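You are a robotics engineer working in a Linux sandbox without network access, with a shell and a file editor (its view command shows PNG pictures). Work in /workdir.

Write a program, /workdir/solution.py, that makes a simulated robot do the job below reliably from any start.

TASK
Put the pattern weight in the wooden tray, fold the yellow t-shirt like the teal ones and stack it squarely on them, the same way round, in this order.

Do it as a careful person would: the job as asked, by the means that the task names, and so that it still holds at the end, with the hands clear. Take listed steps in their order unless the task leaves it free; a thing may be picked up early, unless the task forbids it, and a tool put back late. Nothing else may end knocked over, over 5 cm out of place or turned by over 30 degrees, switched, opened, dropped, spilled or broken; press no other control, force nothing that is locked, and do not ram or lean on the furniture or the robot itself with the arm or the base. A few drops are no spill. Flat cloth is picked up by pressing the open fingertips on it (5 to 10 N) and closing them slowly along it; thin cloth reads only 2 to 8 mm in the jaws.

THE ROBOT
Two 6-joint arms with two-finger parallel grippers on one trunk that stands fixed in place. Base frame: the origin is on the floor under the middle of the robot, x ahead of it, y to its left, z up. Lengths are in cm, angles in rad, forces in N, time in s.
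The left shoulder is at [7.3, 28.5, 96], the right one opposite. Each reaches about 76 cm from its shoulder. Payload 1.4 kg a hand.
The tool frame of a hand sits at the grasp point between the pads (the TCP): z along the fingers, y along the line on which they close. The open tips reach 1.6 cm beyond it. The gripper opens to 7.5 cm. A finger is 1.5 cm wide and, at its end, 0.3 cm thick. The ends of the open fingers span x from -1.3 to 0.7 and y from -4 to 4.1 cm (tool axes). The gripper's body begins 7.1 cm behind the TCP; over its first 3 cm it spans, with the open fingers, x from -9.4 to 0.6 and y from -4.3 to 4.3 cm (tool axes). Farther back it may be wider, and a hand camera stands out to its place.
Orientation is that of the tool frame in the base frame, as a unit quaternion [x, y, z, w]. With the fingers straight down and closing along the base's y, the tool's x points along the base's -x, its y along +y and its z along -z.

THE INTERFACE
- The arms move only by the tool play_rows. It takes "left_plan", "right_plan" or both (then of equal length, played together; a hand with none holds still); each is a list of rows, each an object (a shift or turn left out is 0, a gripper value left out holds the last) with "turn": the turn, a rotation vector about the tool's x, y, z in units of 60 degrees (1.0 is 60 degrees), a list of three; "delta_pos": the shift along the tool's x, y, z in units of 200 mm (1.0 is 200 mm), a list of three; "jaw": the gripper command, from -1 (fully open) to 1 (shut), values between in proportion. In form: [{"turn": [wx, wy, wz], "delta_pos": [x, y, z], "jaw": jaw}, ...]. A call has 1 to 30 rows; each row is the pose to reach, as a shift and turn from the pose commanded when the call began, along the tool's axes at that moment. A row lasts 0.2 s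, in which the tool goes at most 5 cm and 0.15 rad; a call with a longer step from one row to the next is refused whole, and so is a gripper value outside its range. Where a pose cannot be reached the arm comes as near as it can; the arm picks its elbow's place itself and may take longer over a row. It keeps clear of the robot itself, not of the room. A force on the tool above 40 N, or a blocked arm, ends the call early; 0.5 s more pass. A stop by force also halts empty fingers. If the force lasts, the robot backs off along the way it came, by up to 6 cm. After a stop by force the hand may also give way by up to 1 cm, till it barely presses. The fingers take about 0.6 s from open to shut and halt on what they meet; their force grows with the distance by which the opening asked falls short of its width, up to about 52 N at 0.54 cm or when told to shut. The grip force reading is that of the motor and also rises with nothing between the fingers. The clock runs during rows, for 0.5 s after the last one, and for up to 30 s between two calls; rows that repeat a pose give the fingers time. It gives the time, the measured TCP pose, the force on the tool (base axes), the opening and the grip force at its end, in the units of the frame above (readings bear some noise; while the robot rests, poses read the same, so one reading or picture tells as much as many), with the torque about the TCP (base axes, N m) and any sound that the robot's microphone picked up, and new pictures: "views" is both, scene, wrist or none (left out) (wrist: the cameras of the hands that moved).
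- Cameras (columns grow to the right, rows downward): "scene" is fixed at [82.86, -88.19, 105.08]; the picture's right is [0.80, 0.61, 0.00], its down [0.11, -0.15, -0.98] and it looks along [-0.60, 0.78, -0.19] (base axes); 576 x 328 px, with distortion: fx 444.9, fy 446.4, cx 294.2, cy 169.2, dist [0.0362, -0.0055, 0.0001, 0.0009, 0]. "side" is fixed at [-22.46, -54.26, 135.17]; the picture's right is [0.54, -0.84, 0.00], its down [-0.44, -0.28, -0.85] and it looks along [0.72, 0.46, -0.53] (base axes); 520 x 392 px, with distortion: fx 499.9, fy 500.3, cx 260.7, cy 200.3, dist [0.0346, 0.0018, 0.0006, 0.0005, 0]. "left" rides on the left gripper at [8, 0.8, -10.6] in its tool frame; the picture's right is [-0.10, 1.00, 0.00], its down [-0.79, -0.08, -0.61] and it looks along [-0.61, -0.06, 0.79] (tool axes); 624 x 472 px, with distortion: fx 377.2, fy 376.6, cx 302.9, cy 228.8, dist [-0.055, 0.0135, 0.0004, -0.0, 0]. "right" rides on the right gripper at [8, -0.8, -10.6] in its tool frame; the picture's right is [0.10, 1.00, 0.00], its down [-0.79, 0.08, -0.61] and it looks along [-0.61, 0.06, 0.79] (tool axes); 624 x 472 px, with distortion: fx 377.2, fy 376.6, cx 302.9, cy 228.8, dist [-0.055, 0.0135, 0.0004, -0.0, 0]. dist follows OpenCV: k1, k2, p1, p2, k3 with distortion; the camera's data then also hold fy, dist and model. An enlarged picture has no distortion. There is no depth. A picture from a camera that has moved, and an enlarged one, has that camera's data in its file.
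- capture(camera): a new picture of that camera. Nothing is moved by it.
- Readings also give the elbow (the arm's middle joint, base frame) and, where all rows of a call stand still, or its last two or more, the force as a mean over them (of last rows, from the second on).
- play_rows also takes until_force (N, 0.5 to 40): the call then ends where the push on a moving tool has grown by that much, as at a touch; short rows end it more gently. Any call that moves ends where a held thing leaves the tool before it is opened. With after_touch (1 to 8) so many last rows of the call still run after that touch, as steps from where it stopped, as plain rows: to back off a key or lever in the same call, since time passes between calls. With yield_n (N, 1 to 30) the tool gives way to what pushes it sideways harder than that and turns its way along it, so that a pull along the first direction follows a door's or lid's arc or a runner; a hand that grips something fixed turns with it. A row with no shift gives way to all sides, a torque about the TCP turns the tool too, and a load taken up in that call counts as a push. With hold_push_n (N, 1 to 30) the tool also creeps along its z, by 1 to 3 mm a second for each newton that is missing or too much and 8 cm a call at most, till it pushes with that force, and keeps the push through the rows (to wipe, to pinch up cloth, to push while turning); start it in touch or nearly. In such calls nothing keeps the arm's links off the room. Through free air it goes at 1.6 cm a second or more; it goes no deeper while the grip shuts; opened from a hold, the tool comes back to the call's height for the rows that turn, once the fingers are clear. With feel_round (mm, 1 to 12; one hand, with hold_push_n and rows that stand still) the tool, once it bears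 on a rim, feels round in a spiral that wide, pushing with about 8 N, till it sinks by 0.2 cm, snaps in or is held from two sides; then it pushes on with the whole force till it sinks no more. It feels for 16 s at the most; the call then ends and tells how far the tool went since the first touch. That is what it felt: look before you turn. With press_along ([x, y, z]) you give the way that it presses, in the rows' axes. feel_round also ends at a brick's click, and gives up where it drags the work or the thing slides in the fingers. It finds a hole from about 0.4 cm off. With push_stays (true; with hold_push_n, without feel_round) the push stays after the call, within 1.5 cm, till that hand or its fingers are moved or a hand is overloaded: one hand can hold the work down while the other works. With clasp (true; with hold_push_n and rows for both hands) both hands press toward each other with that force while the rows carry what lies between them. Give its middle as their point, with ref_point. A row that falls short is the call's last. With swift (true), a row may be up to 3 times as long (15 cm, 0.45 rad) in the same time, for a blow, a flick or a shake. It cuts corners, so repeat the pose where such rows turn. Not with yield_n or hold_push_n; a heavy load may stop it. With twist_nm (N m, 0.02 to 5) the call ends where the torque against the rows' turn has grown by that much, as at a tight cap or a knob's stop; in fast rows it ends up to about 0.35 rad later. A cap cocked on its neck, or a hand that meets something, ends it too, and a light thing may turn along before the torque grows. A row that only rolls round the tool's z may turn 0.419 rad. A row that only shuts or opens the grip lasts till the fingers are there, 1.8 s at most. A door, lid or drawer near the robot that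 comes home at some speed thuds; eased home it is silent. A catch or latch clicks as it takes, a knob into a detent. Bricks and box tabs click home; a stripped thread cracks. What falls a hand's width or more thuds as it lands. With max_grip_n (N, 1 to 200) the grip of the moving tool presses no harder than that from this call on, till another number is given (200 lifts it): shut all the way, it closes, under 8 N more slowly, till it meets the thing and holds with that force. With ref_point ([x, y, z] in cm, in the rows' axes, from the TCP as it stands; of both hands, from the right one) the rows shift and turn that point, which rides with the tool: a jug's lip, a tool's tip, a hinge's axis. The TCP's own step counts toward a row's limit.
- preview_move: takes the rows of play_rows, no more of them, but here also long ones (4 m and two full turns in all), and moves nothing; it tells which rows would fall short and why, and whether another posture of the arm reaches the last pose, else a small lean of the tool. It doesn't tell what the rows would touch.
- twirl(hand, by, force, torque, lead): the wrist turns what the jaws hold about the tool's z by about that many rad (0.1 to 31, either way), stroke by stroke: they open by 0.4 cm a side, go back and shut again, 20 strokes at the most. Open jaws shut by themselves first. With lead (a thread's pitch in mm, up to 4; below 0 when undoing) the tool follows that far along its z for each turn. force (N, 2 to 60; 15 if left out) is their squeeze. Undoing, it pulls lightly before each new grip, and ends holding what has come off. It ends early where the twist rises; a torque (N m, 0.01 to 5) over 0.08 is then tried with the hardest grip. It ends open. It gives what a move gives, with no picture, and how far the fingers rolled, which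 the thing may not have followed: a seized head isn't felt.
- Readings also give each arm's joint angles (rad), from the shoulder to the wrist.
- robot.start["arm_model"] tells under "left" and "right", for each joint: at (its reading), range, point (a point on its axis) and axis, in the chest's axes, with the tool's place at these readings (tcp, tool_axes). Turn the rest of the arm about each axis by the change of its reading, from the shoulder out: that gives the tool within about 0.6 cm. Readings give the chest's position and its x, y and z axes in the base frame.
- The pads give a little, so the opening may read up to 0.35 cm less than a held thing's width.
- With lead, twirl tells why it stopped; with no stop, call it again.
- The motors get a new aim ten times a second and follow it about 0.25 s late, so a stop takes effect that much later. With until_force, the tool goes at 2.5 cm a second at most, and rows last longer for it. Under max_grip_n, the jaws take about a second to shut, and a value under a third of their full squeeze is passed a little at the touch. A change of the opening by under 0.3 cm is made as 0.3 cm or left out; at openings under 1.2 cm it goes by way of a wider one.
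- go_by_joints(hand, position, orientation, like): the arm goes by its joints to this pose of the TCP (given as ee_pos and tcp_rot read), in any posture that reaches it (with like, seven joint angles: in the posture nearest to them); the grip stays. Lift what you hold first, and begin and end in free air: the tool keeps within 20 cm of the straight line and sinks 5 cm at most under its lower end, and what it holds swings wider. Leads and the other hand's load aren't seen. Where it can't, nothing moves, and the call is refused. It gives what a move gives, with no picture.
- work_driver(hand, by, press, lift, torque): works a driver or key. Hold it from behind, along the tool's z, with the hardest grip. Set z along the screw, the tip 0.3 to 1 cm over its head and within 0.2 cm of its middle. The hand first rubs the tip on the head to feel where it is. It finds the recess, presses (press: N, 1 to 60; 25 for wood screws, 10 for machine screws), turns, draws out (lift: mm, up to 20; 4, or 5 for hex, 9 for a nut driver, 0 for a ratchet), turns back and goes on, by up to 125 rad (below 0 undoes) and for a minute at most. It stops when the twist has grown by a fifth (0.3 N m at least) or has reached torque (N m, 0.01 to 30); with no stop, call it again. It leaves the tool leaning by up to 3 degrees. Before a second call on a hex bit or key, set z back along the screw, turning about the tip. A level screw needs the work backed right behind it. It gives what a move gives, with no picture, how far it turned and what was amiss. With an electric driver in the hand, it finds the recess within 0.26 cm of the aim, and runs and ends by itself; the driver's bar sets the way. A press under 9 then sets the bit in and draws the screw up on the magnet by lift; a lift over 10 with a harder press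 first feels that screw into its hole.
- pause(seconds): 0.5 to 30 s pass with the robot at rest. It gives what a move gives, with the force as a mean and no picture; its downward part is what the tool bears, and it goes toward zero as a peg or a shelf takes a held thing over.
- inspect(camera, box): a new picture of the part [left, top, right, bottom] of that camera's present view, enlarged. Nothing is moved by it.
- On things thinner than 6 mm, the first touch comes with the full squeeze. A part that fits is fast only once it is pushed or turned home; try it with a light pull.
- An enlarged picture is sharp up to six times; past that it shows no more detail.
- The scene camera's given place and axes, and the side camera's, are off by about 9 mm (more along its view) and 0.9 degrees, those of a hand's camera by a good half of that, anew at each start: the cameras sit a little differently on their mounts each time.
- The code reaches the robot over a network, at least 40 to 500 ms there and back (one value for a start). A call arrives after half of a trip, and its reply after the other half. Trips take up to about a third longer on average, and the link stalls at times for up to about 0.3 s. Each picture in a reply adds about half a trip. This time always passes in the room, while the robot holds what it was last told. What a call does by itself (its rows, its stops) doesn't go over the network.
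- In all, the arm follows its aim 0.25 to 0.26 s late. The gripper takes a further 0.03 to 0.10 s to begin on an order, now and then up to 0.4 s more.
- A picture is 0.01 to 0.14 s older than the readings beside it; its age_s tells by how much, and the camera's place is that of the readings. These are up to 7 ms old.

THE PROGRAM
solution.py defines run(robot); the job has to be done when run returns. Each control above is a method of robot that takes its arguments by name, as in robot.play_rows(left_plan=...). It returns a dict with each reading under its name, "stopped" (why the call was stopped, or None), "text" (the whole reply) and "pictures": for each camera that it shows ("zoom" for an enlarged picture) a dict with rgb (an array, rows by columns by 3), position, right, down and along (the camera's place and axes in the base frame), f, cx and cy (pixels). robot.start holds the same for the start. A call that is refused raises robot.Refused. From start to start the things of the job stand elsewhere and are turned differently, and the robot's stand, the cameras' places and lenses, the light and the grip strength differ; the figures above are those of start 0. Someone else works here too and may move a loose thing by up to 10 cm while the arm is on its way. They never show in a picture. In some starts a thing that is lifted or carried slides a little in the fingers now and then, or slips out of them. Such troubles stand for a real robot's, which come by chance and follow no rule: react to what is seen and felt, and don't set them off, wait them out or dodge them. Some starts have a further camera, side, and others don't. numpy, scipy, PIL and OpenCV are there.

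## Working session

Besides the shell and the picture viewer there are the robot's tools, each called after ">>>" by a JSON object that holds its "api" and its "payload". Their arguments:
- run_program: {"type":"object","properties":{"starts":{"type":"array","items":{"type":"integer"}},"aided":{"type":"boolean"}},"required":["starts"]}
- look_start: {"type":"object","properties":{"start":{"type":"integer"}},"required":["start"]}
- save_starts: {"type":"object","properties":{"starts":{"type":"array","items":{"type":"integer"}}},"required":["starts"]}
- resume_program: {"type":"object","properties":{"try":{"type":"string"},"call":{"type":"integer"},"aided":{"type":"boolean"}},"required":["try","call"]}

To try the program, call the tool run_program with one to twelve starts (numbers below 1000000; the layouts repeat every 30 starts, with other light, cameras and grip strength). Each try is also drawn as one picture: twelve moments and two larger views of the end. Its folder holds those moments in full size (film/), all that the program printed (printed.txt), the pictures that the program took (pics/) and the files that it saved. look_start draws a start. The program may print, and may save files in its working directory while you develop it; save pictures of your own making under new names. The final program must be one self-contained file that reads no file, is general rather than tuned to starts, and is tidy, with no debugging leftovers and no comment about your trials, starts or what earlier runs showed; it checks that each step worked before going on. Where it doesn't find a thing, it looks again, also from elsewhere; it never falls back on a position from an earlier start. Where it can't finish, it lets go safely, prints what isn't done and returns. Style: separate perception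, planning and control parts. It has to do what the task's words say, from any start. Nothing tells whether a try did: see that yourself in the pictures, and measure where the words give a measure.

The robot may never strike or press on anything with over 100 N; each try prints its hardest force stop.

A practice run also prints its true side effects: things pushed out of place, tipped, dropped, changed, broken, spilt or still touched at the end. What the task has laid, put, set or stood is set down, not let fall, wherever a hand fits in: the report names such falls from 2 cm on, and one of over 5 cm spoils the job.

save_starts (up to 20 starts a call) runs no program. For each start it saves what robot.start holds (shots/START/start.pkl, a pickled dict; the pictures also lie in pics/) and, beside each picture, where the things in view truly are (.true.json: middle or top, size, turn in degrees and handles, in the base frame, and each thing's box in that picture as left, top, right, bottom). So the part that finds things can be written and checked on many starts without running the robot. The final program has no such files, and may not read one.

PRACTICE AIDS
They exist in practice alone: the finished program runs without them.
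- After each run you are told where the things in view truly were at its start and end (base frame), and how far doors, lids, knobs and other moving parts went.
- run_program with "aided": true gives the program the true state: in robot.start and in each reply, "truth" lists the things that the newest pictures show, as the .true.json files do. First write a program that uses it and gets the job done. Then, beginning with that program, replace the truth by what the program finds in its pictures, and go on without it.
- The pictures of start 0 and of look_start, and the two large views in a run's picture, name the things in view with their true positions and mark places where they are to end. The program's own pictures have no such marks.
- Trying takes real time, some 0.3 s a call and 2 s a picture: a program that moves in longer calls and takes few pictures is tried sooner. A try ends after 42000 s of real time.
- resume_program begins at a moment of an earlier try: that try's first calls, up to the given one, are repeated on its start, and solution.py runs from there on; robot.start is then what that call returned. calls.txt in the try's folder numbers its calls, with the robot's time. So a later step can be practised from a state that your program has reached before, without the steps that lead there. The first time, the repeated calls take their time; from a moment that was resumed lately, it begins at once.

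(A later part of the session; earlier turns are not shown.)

```bash
cd /workdir/dev; cat src/h_job.py harness.py x4.py
```

```text
# ======================================================================================
# The job
# ======================================================================================

class Bench:
    """The robot at its table: looks around, and knows where the things last stood."""

    def __init__(self, robot):
        self.arms = Arms(robot)
        self.eyes = self.reach = self.viewpoints = None
        self.table = self.tray = self.pile = self.weight = self.cloth = None

    def survey(self):
        """Look over the whole table, calibrate the arms on these pictures and find the things."""
        arms, views = self.arms, []
        arms.rest()
        for postures in SURVEY:
            arms.travel({hand: mirrored(hand, posture) for hand, posture in zip(HANDS, postures)},
                        JAW_OPEN, settle=4, views='wrist')
            arms.learn_friction()
            views += [arms.view(hand) for hand in HANDS]
        arms.rest()
        self.settle_in(views)

    def settle_in(self, views):
        self.eyes = Eyes(views)
        self.reach = self.arms.reach = Reach(self.eyes.models)
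        chart = TableMap([self.eyes.prepare(view) for view in views], Frame(np.array([50.0, -8.0]), 0.0), (96, 156), 3, 1.0)
        self.weight = find_weight(chart)
        cloth, teal = find_cloth(chart, [(self.weight, WEIGHT_RADIUS + 0.5)]), find_teal(chart)
        self.cloth = Patch(chart, cloth)
        self.table = find_table(chart, self.cloth.middle)
        self.tray = find_tray(chart, self.table)
        self.pile = fit_box(chart.outline(teal))
        self.viewpoints = Viewpoints(self.eyes, self.has_room)

    def has_room(self, points):
        """Whether these points of a hand stay over the part of the table that is in use, and off the trunk."""
        local = self.table.local(points[:, :2])
        ends = self.table.local([self.tray.frame.origin, self.pile.frame.origin])[:, 1]
        return bool(local[:, 0].max() < 55 and ends.min() - 30 < local[:, 1].min() and local[:, 1].max() < ends.max() + 20
                    and points[:, 0].min() > 14)

    def let_go(self):
        """Open the hands that are down at the table and raise them."""
        arms = self.arms
        low = [hand for hand in HANDS if arms.tip(hand)[2] < TABLE_Z + 12]
        if low:
            arms.jaws(low, JAW_OPEN, settle=1)
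            arms.pose.update({hand: self.reach.pose(hand, arms.aim[hand]) for hand in low})
            arms.shift(low, 12 * UP)
        if arms.adrift:
            arms.rest()

    def photograph(self, centre, radius, count, hands=HANDS):
        """Views of a disc on the table, taken with one hand at a time."""
        chosen, views = self.viewpoints.choose(centre, radius, count, hands), []
        for hand in sorted(hands, key=lambda hand: -length(self.arms.aim[hand] - REST[hand])):
            postures = [q for who, q in chosen if who == hand]
            while postures:
                self.arms.rest([other_hand(hand)])
                postures.sort(key=lambda q: length(q - self.arms.aim[hand]))
                self.arms.travel({hand: postures.pop(0)}, JAW_OPEN, settle=4, views='wrist')
                views.append(self.eyes.prepare(self.arms.view(hand)))
        return views

    def chart(self, centre, radius, count, height, scale=5, hands=HANDS):
        views = self.photograph(centre, radius, count, hands)
        return TableMap(views, Frame(np.array(centre, float), self.table.angle), (2 * radius + 12,) * 2, scale, height)


class WeightStep:
    """Puts the pattern weight in the tray, by way of a spot in the middle if no arm reaches both."""
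    EASY_TILT = 0.5
    TRAY_FLOOR, TRAY_RIM = 0.5, 2.2
    GRIP_HEIGHT, CARRY_HEIGHT = 0.25, 1.6

    def __init__(self, bench):
        self.bench, self.arms, self.reach = bench, bench.arms, bench.reach

    def run(self):
        bench = self.bench
        for _ in range(8):
            if bench.tray.distance(bench.weight) < -WEIGHT_RADIUS:
                return
            try:
                self.move_on()
            except Blocked:
                bench.let_go()
            self.look_again()
        raise Unfinished('the pattern weight is not in the tray')

    def look_again(self):
        bench = self.bench
        for radius, count in ((16, 3), (30, 6), (45, 10)):
            chart = bench.chart(bench.weight, radius, count, 1.0, 4)
            weight = find_weight(chart)
            if weight is not None:
                bench.weight = weight
                if length(weight - bench.tray.frame.origin) > 8:
                    chart = bench.chart(bench.tray.frame.origin, 20, 3, 1.0, 4)
                bench.tray = find_tray(chart, bench.table) or bench.tray
                return
        raise Unfinished('the pattern weight is lost from sight')

    def tilts(self, hand, place):
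        """The tilts with which this hand can work at this place while the other one rests."""
        found = set()
        for tilt in np.arange(-0.4, MAX_TILT, 0.02):
            poses = [Pose(at_height(place, height), self.reach.outward(hand, place), tilt) for height in (0, 5)]
            if all(self.reach.reaches(hand, pose) and self.reach.clears_resting_arm(hand, pose) for pose in poses):
                found.add(tilt)
        return found

    def move_on(self):
        """Carry the weight to the tray, or to where it can be taken anew for that."""
        bench = self.bench
        terrain = Terrain(bench.table, [(bench.cloth.distance, 7.0), (bench.pile.distance, 4.2), (bench.tray.distance, self.TRAY_RIM)])
        handover = terrain.handover(bench.weight)
        spots = bench.tray.frame.world([(x * (bench.tray.size[0] / 2 - 5.5), 0) for x in (0, -1, 1)])
        options = []
        for hand in HANDS:
            taking = self.tilts(hand, bench.weight)
            for spot in spots:
                options += [(abs(tilt) + 0.03 * length(spot - spots[0]), hand, tilt, spot, True) for tilt in taking & self.tilts(hand, spot)]
            if length(handover - bench.weight) > 6:
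                options += [(abs(tilt) + self.EASY_TILT, hand, tilt, handover, False) for tilt in taking & self.tilts(hand, handover)]
        if not options:
            raise Unfinished('the pattern weight or its tray is out of reach')
        _, hand, tilt, goal, into_tray = min(options, key=lambda option: option[0])
        if self.pick_up(hand, tilt):
            self.carry(hand, *terrain.route(hand, bench.weight, goal), into_tray)

    def sight(self, hand):
        """The hand's present picture as a map of what lies around its fingers."""
        view = self.bench.eyes.prepare(self.arms.view(hand))
        return TableMap([view], Frame(self.arms.tip(hand)[:2], 0.0), (30, 30), 8, 0.7)

    def pick_up(self, hand, tilt):
        bench, arms = self.bench, self.arms

        def above(height):
            return {hand: Pose(at_height(bench.weight, height), self.reach.outward(hand, bench.weight), tilt)}

        arms.rest([other_hand(hand)])
        arms.go(above(12), JAW_OPEN)
        for height in (8.0, 4.5):
            for _ in range(3):
                arms.slide(above(height), settle=3, views='wrist')
                seen = find_weight(self.sight(hand))
                if seen is None:
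                    return False
                moved, bench.weight = length(seen - bench.weight), seen
                if moved < 1.2:
                    break
        arms.slide(above(self.GRIP_HEIGHT), 6.0, settle=2)
        arms.jaws([hand], 0.0, settle=1)
        if self.holds(hand):
            return True
        bench.let_go()
        return False

    def holds(self, hand):
        return abs(self.arms.opening(hand) - 2 * WEIGHT_RADIUS + 0.2) < 0.7

    def carry(self, hand, places, heights, into_tray):
        bench, arms = self.bench, self.arms
        held, grip = arms.pose[hand], arms.tip(hand)[2] - TABLE_Z

        def over(place, height):
            return Pose(at_height(place, grip + height), self.reach.outward(hand, place), held.tilt)

        track = [over(place, height + self.CARRY_HEIGHT) for place, height in zip(places, heights)]
        arms.slide({hand: track[0]}, 6.0)
        for first in range(0, len(track), 9):
            bench.weight = arms.tip(hand)[:2]
            if not self.holds(hand):
                return bench.let_go()
            arms.follow({hand: track[first:first + 9]})
        floor = self.TRAY_FLOOR if into_tray else 0.0
        if into_tray and not self.is_over_tray(hand):
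            back = np.flatnonzero(heights == heights.min())[-1]
            arms.follow({hand: track[back:][::-1]})
            places, floor = places[:back + 1], 0.0
        bench.weight = places[-1]
        arms.slide({hand: over(places[-1], floor - 0.25)}, 4.0, settle=1)
        return bench.let_go()

    def is_over_tray(self, hand):
        """Whether there is wood all around the held weight, as far as the hand's camera sees."""
        self.arms.play({hand: [self.arms.aim[hand]]}, settle=1, views='wrist')
        chart = self.sight(hand)
        near = chart.seen & (np.linalg.norm(chart.places - self.arms.tip(hand)[:2], axis=-1) < 4.0)
        return is_bare(chart.tones)[near].sum() < 0.1 * near.sum() + 1


# ---- development harness (not part of the final program) ----
import pickle, time, traceback, json, os
np.set_printoptions(precision=1, suppress=True, linewidth=200)
LAYOUT={(52.6, -12.9): 0, (48.0, -8.1): 1, (53.7, -11.4): 2, (51.2, -7.0): 3, (35.7, 31.7): 4, (57.3, -4.3): 5, (55.1, 7.0): 6, (35.6, -0.3): 7, (41.2, -18.2): 8, (35.4, -7.8): 9, (40.2, -7.5): 10, (46.4, -7.7): 11, (52.1, -7.2): 12, (56.8, -6.1): 13, (49.8, -4.9): 14, (41.9, -11.3): 15, (46.1, -3.0): 16, (47.7, -18.1): 17, (53.0, -20.6): 18, (45.9, -5.0): 19, (39.4, -9.4): 20, (48.7, 0.9): 21, (49.3, -9.4): 22, (35.7, 27.2): 23, (43.2, -4.5): 24, (53.9, -4.4): 25, (51.4, -0.3): 26, (59.3, 6.5): 27, (56.9, -11.8): 28, (60.3, -8.5): 29}
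class DEV:
    f = None; t0 = time.time(); n = 0; truth = {}; nchart = 0; bench = None; tag = ''
def log(*a):
    if DEV.f is None: DEV.f = open('log.txt', 'w')
    print(*a, file=DEV.f, flush=True)
def note_truth(r):
    for t in r.get('truth') or []:
        if 'centre' in t: DEV.truth[t['name'] + ('0' if 'teal' in t['name'] and t['centre'][2] < 76 else '')] = t
def rgb_of(t):
    g = t[..., 2]; return np.clip(np.exp(np.stack([g - t[..., 1], g, g + t[..., 0]], -1)) * 190 - 8, 0, 255).astype(np.uint8)
def caller():
    st = [f.name for f in traceback.extract_stack()]
    skip = {'caller', 'call', 'send', 'play', 'run', 'take', '<module>', '_run_code', '_run_module_as_main', 'main', '_take', '<lambda>', 'devrun'}
    return '/'.join([s for s in st if s not in skip][-3:])
_take = Arms.take
def take(self, r):
    ts = self.reply['time_s']; _take(self, r); DEV.n += 1; note_truth(r); s = ''
    for h in HANDS:
        if h in getattr(DEV, 'moved', HANDS):
            p, R = self.reach.models[h].tool(self.aim[h], 0); p = p + TIP_Z * R[:, 2]
            s += f" |{h[0]} {self.tip(h) - (0, 0, 74)} e{self.tip(h) - p} F{np.round(r[h + '_ft_force']).astype(int)} w{r[h + '_gripper_width']:.2f}"
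    if len(getattr(DEV, 'moved', HANDS)) == 2: s += ' g%.0f' % arm_gap(self.q['left'], self.q['right'])
    extra = [l for l in r['text'].split('\n') if any(w in l for w in ('out of reach', 'leant', 'sound', 'heard'))]
    log(f"{DEV.n} t{r['time_s']:.0f} +{r['time_s'] - ts:.1f} R{time.time() - DEV.t0:.0f} {caller()}{s}", r['stopped'] or '', *extra)
Arms.take = take
_send = Arms.send
def send(self, rows, options):
    DEV.moved = list(rows[0][0]); _send(self, rows, options)
Arms.send = send
def slim(v):
    return dict(hand=v.hand, q=v.q, way=v.way, other_q=v.other_q, jpg=cv2.imencode('.png', v.rgb)[1], lens=v.lens, dist=v.dist, mount=v.mount, place=v.place, axes=v.axes, free=np.packbits(v.free) if v.free is not None else None)
def dump_chart(ch, tag):
    DEV.nchart += 1; name = f'ch{DEV.nchart:02d}_{tag}'
    cv2.imwrite(name + '.png', rgb_of(ch.tones))
    pickle.dump(dict(views=[slim(v) for v in ch.views], frame=(ch.frame.origin, ch.frame.angle), shape=ch.shape, scale=ch.scale, height=ch.height, truth=dict(DEV.truth), call=DEV.n, whites=DEV.bench.eyes.whites), open(name + '.pkl', 'wb'))
    log('CHART', name, 'call', DEV.n)
_settle = Bench.settle_in
def settle_in(self, views):
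    DEV.bench = self
    pickle.dump([slim(v) for v in views], open('survey.pkl', 'wb'))
    _settle(self, views); dump_chart(self.cloth.chart, 'survey') if 0 else None
    log('misfit', self.eyes.misfit, 'friction', [np.degrees(f).round(2).tolist() for f in self.arms.friction.values()], 'options', len(self.viewpoints.options))
    log('weight', self.weight, DEV.truth.get('pattern weight', {}).get('centre'), 'tray', self.tray, 'table', self.table)
Bench.settle_in = settle_in
def devrun(robot, body):
    note_truth(robot.start)
    y = DEV.truth.get('yellow t-shirt'); DEV.layout = y and LAYOUT.get(tuple(y['centre'][:2]))
    try: body(robot)
    except Exception:
        log(traceback.format_exc()); print(traceback.format_exc()[-200:])
    print('real %.0f' % (time.time() - DEV.t0))
def dry(robot): return type(robot).__name__ == 'Fake'
def shirt_truth():
    t = DEV.truth.get('yellow t-shirt'); return t and (t['lies_open'], round(t['top_z'] - 74, 1))
class Cloth:
    def __init__(self, bench, P):
        self.bench, self.arms, self.reach, self.P = bench, bench.arms, bench.reach, P
        self.site = choose_site(bench.table, [bench.tray, bench.pile]); log('site', self.site)
        self.centre = self.site.world((19, 0)); self.res = []
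    def paint(self, F, pts=None):
        if dry(self.arms.robot): self.arms.robot.paint(F.world(PATTERN.outline if pts is None else pts))
    def look(self, tag, centre=None, radius=26, count=5, angle=None, height=0.4, hands=HANDS):
        b = self.bench
        chart = b.chart(self.centre if centre is None else centre, radius, count, height, 6, hands)
        b.cloth = Patch(chart, find_cloth(chart, [(b.weight, WEIGHT_RADIUS + 1)]))
        dump_chart(chart, tag); self.score = 0
        if angle is not None:
            self.frame, self.score = PATTERN.fit(b.cloth, angle + np.radians(np.arange(-54, 55, 6)))
            self.res.append((shirt_truth()[0], round(self.score)))
        log('LOOK', tag, shirt_truth(), 'area', round(b.cloth.area), 'score', round(self.score), getattr(self, 'frame', None))
        return b.cloth
    def pinch(self, spots, w, rise=6.0, press=1.0, slack=0.5, poses=None):
        arms = self.arms
        poses = poses or {h: self.reach.across(h, at_height(p, 0), closing, (-1, rise), slack) or self.reach.upright(h, at_height(p, 0), None, (-1, rise), most=0.9) for h, (p, closing) in spots.items()}
        log('PINCH', {h: (p.tip[:2], round(math.degrees(p.yaw)), round(math.degrees(p.tilt))) for h, p in poses.items()})
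        arms.rest([h for h in HANDS if h not in poses])
        arms.go({h: p.moved(rise * UP) for h, p in poses.items()}, w, settle=1)
        arms.follow({h: straight(p.moved(rise * UP), p.moved(1.2 * UP), 3) + [p.moved(z * UP) for z in (0.7, 0.1, -press / 2, -press, -press)] for h, p in poses.items()})
        arms.follow({h: [p.moved((-press - 0.2 * i) * UP) for i in (1, 0, 1, 0)] for h, p in poses.items()}, [w * 0.5, 0.0], views='wrist')
        return poses
    def stations(self, pts, d, yaws):
        return {h: [(at_height(self.site.world((u, SIDE[h] * d / 2)), z), self.site.angle + yaws[h], 0.0) for u, z in pts] for h in HANDS}
    def limit(self, us, z, d, most):
        for u in us:
            if all(self.reach.upright(h, s[0][0], s[0][1], most=most) and (z > 5 or s[0][0][0] > 25.5) for y in (0.2, 0.0) for h, s in self.stations([(u, z)], d, dict(left=-y, right=y)).items()): return u
        return us[-1]
    def release(self, hands, w, onward=None):
        self.arms.jaws(hands, w, views='wrist')
        self.arms.shift(hands, 10 * UP, 30)
    def relay(self, spots, drag, drop, heap=False, last=True):
        arms, P = self.arms, self.P; w = P['w']
        if heap: spots = {h: (p, self.reach.outward(h, p) + math.pi / 2 + np.clip(wrap(c + math.pi / 2 - self.reach.outward(h, p), math.pi), -0.5, 0.5)) for h, (p, c) in spots.items()}
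        poses = self.pinch(spots, w, 10.0 if heap else 6.0)
        gap = poses['left'].tip - poses['right'].tip; d = length(gap)
        yaws = {h: np.clip(wrap(poses[h].yaw - bearing(gap) + math.pi / 2), -0.5, 0.5) for h in HANDS}
        H = drop + 4; d = max(d - 0.5, 16)
        edge = -self.bench.table.local(self.site.origin)[0]
        if drag: u0, u1 = self.limit(np.arange(min(edge + 60, drop + 12), 20, -1.0), H, d, 1.35), 38.5 - drop
        else: u0, u1 = self.limit(np.arange(max(edge - 1, -4), 10, 1.0), H, d, 1.0), self.limit(np.arange(drop, 20, -0.5), 0, d, MAX_TILT)
        log('LAY', u0, u1, H, yaws)
        top = self.stations([(u0, H)], d, yaws)
        arms.glide({h: [(poses[h].tip + (10 if heap else 4) * UP, poses[h].yaw, poses[h].lean)] + top[h] for h in HANDS}, 35, settle=1)
        for _ in range(1 if dry(arms.robot) else 8):
            meas = length(arms.tip('left') - arms.tip('right'))
            if d - meas > 1.2: break
            d += 3.5; arms.glide(self.stations([(u0, H)], d, yaws), 20, views='both')
        d = meas + 0.3; log('d', d, 'HANG', DEV.truth.get('yellow t-shirt'))
        if not last: u1 = self.limit(np.arange(min(u1, self.limit(np.arange(40, 20, -0.5), 0, 23, 0.55) - 34), 8, 0.5), 0, d, 0.3)
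        s = np.sign(u1 - u0)
        arms.glide(self.stations([(u0 + s * 0.5, drop + 1), (u1 - s * 2.5, 1.5), (u1, 0.0)], d, yaws), P['v'], settle=1)
        self.release(HANDS, w)
    def corner(self, F, along, y, w, limit, ins=1.2, mid=19.0):
        c = self.bench.cloth; x, side = along * heading(F.angle), np.sign(y) * heading(F.angle + math.pi / 2)
        start = c.exit(F.world((mid, y)), x, 24) - ins * x
        return c.exit(start, side, limit) - (w / 2 - 0.4) * side
    def two(self, pts):
        pts = sorted(pts, key=lambda p: -self.site.local(p)[1]); c = bearing(pts[0] - pts[1])
        return {'left': (pts[0], c), 'right': (pts[1], c)}
    def hem(self): return self.two([self.corner(self.frame, -1, s * 10.5, self.P['w'], 7) for s in (1, -1)])
    def shoulders(self): return self.two([self.corner(self.frame, 1, s * 9.5, self.P['w'], 3.5, 1.3, 26) for s in (1, -1)])
    def best(self, p, closing, goal, lean):
        opts = []
        for h in HANDS:
            a = self.reach.across(h, at_height(p, 0), closing, (-1, 6))
            if not a or not self.reach.clears_resting_arm(h, a): continue
            sgn = np.sign((goal - p) @ heading(a.yaw + math.pi / 2))
            for share in (1, 0.6, 0.3, 0):
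                e = [t for t in np.arange(-0.4, MAX_TILT, 0.05) if self.reach.reaches(h, Pose(at_height(goal, 1), a.yaw, t, -sgn * lean * share)) and self.reach.clears_resting_arm(h, Pose(at_height(goal, 1), a.yaw, t, -sgn * lean * share))]
                if e:
                    opts.append((abs(a.tilt) + min(map(abs, e)) + 2 * abs(wrap(a.yaw + math.pi / 2 - closing, math.pi)) + 1 - share + 0.003 * reach_distance(h, p), h, a, lean * share)); break
        return min(opts, key=lambda o: o[0])[1:]
    def arc(self, poses, goals, ends, speed, lean=0.0, share=0.75, **options):
        st = {}
        for h, p in poses.items():
            a, b = p.tip[:2], goals[h]; top = max(share * length(b - a) / 2, 2.5)
            sgn = np.sign((b - a) @ heading(p.yaw + math.pi / 2))
            st[h] = [(at_height(a + (b - a) * (1 - math.cos(t * math.pi)) / 2, top * math.sin(t * math.pi) + ends * t), p.yaw, p.lean - sgn * lean * t) for t in np.linspace(0, 1, 9)[1:]]
        self.arms.glide(st, speed, settle=1, **options)
    def side_over(self, s, part):
        F, c, w = self.frame, self.bench.cloth, self.P['wf']; side = s * heading(F.angle + math.pi / 2)
        p = self.corner(F, -1, s * 10.5, w, 7, self.P['hin']) if part == 'hem' else c.exit(F.world((self.P['sx'], s * 8)), side) - (w / 2 - 0.4) * side
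        x, y = F.local(p) * (1, s); fold = 8.0 if part == 'hem' else 8.6
        goal = F.world((x, s * (2 * fold - (y - w / 2) + 0.5)))
        h, pose, lean = self.best(p, bearing(side), goal, self.P['lean']); log('FOLD', part, s, x, y, h, lean)
        self.arc(self.pinch(None, w, poses={h: pose}), {h: goal}, 1.0, 16, lean)
        self.release([h], 2.0)
    def strip(self):
        c, F = self.bench.cloth, self.frame; L = F.local(c.outline); self.ends = np.percentile(L[:, 0], [1, 99])
        log('strip', self.ends, fit_box(c.outline))
    def half_over(self, by_collar):
        F, w = self.frame, 3.5; self.strip(); fold = self.ends[1] - 19.0
        pts = [self.corner(F, 1 if by_collar else -1, s * 6.0, w, 2.0 if self.P.get('neck') else 5.0, self.P['ins']) for s in (1, -1)]
        poses = self.pinch(self.two(pts), w); goals = {}
        for h, p in poses.items():
            x, y = F.local(p.tip[:2]); goals[h] = F.world((2 * fold - x if by_collar else min(2 * fold - x - 1, self.ends[1] - 3.5), y))
        self.arc(poses, goals, 1.3, 22)
        if self.P.get('sweep'):
            self.arms.jaws(HANDS, 2.0); self.arms.shift(HANDS, np.append(-5 * heading(F.angle), -0.3), 8, views='wrist'); self.arms.shift(HANDS, 10 * UP, 30)
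        else: self.release(HANDS, 3.0)
        return F.world((fold + 9.5 * (-1 if by_collar else 1), 0))
    def pile(self):
        b = self.bench; chart = b.chart(b.pile.frame.origin, 12, 3, 3.5, 8, ('right',)); dump_chart(chart, 'pile')
        box = fit_box(chart.outline(find_teal(chart))); a = math.radians(DEV.truth['folded teal t-shirt']['yaw'] + 90)
        log('pile', box, DEV.truth['folded teal t-shirt']); return Frame(box.frame.origin, a)
    def carry(self, middle, out, target, out_end, size):
        """pinch the packet's edge in the direction out; it ends on the target with that edge toward out_end"""
        arms, c, w, h = self.arms, self.bench.cloth, self.P['wc'], 'right'
        p = c.exit(middle, heading(out)) - (w / 2 - 0.5) * heading(out)
        start = target.origin - (size / 2 + 0.5) * heading(out_end); end = target.origin + (size / 2 - 1.0) * heading(out_end)
        opts = []
        for yaw, turn in itertools.product((wrap(out + math.pi / 2), wrap(out - math.pi / 2)), self.turns):
            a = self.reach.upright(h, at_height(p, 0), yaw, (-1, 6), most=0.5); e = self.reach.upright(h, at_height(end, 5), yaw + turn)
            if a and e and abs(yaw - self.reach.outward(h, p)) < 2.2 and abs(yaw + turn - self.reach.outward(h, end)) < 2.2: opts.append((abs(a.tilt) + abs(e.tilt), a, turn))
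        _, pose, turn = min(opts, key=lambda o: o[0]); log('CARRY', math.degrees(turn), start, end)
        self.pinch(None, w, 7.0, poses={h: pose}); y0, y1 = pose.yaw, pose.yaw + turn; top = size + 4.1 + 1.5
        arms.glide({h: [(pose.tip + 2 * UP, y0, 0.0), (at_height(p - (size - 5) * heading(out), size), y0, 0.0), (at_height(p - (size - 5) * heading(out), top), y0, 0.0)]}, 20, views='both')
        arms.glide({h: [(at_height(start, top), y1, 0.0)]}, 25, settle=2, views='both')
        sgn = np.sign(heading(out_end) @ heading(y1 + math.pi / 2))
        arms.glide({h: [(at_height(start + 0.5 * heading(out_end), top - 2), y1, 0.0), (at_height(end - 1.5 * heading(out_end), 6.5), y1, -sgn * self.P['lc']), (at_height(end, 5.2), y1, -sgn * self.P['lc'])]}, 16, settle=1)
        self.release([h], 3.5)
VAR = {k: i for i, k in enumerate((6, 7, 10, 11, 14, 15, 16, 19, 21, 24, 25, 26))}
PS = [dict(f='a', v=25), dict(f='a', v=45, sweep=1, L2=1), dict(f='a', v=25, neck=1, L2=1, L3=1, ins=0.7), dict(f='b', v=25, L2=1, L3=1), dict(f='b', v=45, L2=1, L3=1, lc=0.5), dict(f='b', v=15, wf=4.0, L2=1),
      dict(f='d', v=25, lean=0.0, L2=1), dict(f='d', v=45, lc=0.6, L2=1, hin=4.0), dict(f='d', v=25, L2=1, L3=1, lc=0.6, wc=5.0), dict(f='a', v=15, sweep=1, neck=1, L2=1, sx=25.5), dict(f='b', v=35, wc=5.0, hin=4.0), dict(f='d', v=35, L2=1, L3=1, sx=28.5)]
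def body(robot):
    k = int(os.environ.get('K', VAR.get(DEV.layout, 0)))
    P = {**dict(w=4.0, wf=3.0, wc=4.0, lean=0.6, lc=0.0, ins=1.1, hin=1.5, sx=27.0), **PS[k]}
    print(k, *PS[k].values()); log(P)
    b = Bench(robot); b.survey()
    if not dry(robot): WeightStep(b).run()
    else: robot.weight = False
    C = Cloth(b, P); S = C.site; back = Frame(S.world((38.5, 0)), S.angle + math.pi)
    cloth = C.look('heap', b.cloth.middle, 15, 3)
    C.relay(C.two([cloth.inner_point(p, 1.2) for p in far_corners(cloth)]), True, 37.5, True, False)
    C.paint(Frame(S.world((34, 0)), back.angle)); C.look('r0', S.world((16, 0)), angle=back.angle); now = S
    C.relay(C.hem(), True, 37.3); C.paint(now); C.look('r1', angle=now.angle)
    if P.get('L2'): C.relay(C.shoulders(), False, 34.2); C.look('r2', angle=now.angle)
    if P.get('L3'): C.relay(C.hem(), True, 37.3); C.look('r3', angle=now.angle)
    print(C.res)
    for s in (1, -1):
        C.side_over(s, 'sleeve'); C.look('s%d' % s, radius=23, count=3); C.side_over(s, 'hem')
    C.paint(now, [(0, 9), (36, 9), (38.5, 4), (38.5, -4), (36, -9), (0, -9)])
    C.look('strip', radius=23, count=4)
    m = C.half_over(P['f'] == 'a')
    C.paint(Frame(m, now.angle), [(9.5, 9), (9.5, -9), (-9.5, -9), (-9.5, 9)])
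    c = C.look('half', m, 14, 3, height=1.2); target = C.pile(); box = fit_box(c.outline); F = C.frame; log('packet', box)
    a = F.angle + wrap(box.frame.angle - F.angle, math.pi / 2)
    if P['f'] == 'd':
        C.turns = [wrap(target.angle - a)]; C.carry(box.frame.origin, a - math.pi / 2, target, target.angle + math.pi / 2, 18.0)
    else:
        t = wrap(target.angle - S.angle - wrap(a - S.angle, math.pi)); C.turns = [t + math.pi, t - math.pi]
        C.carry(box.frame.origin, a if P['f'] == 'a' else a + math.pi, target, target.angle + math.pi, 19.0)
    C.paint(target, [(9.5, 9), (9.5, -9), (-9.5, -9), (-9.5, 9)])
    C.look('end', target.origin, 14, 3, height=5.0, hands=('right',)); b.arms.rest()
def run(robot): devrun(robot, body)
```

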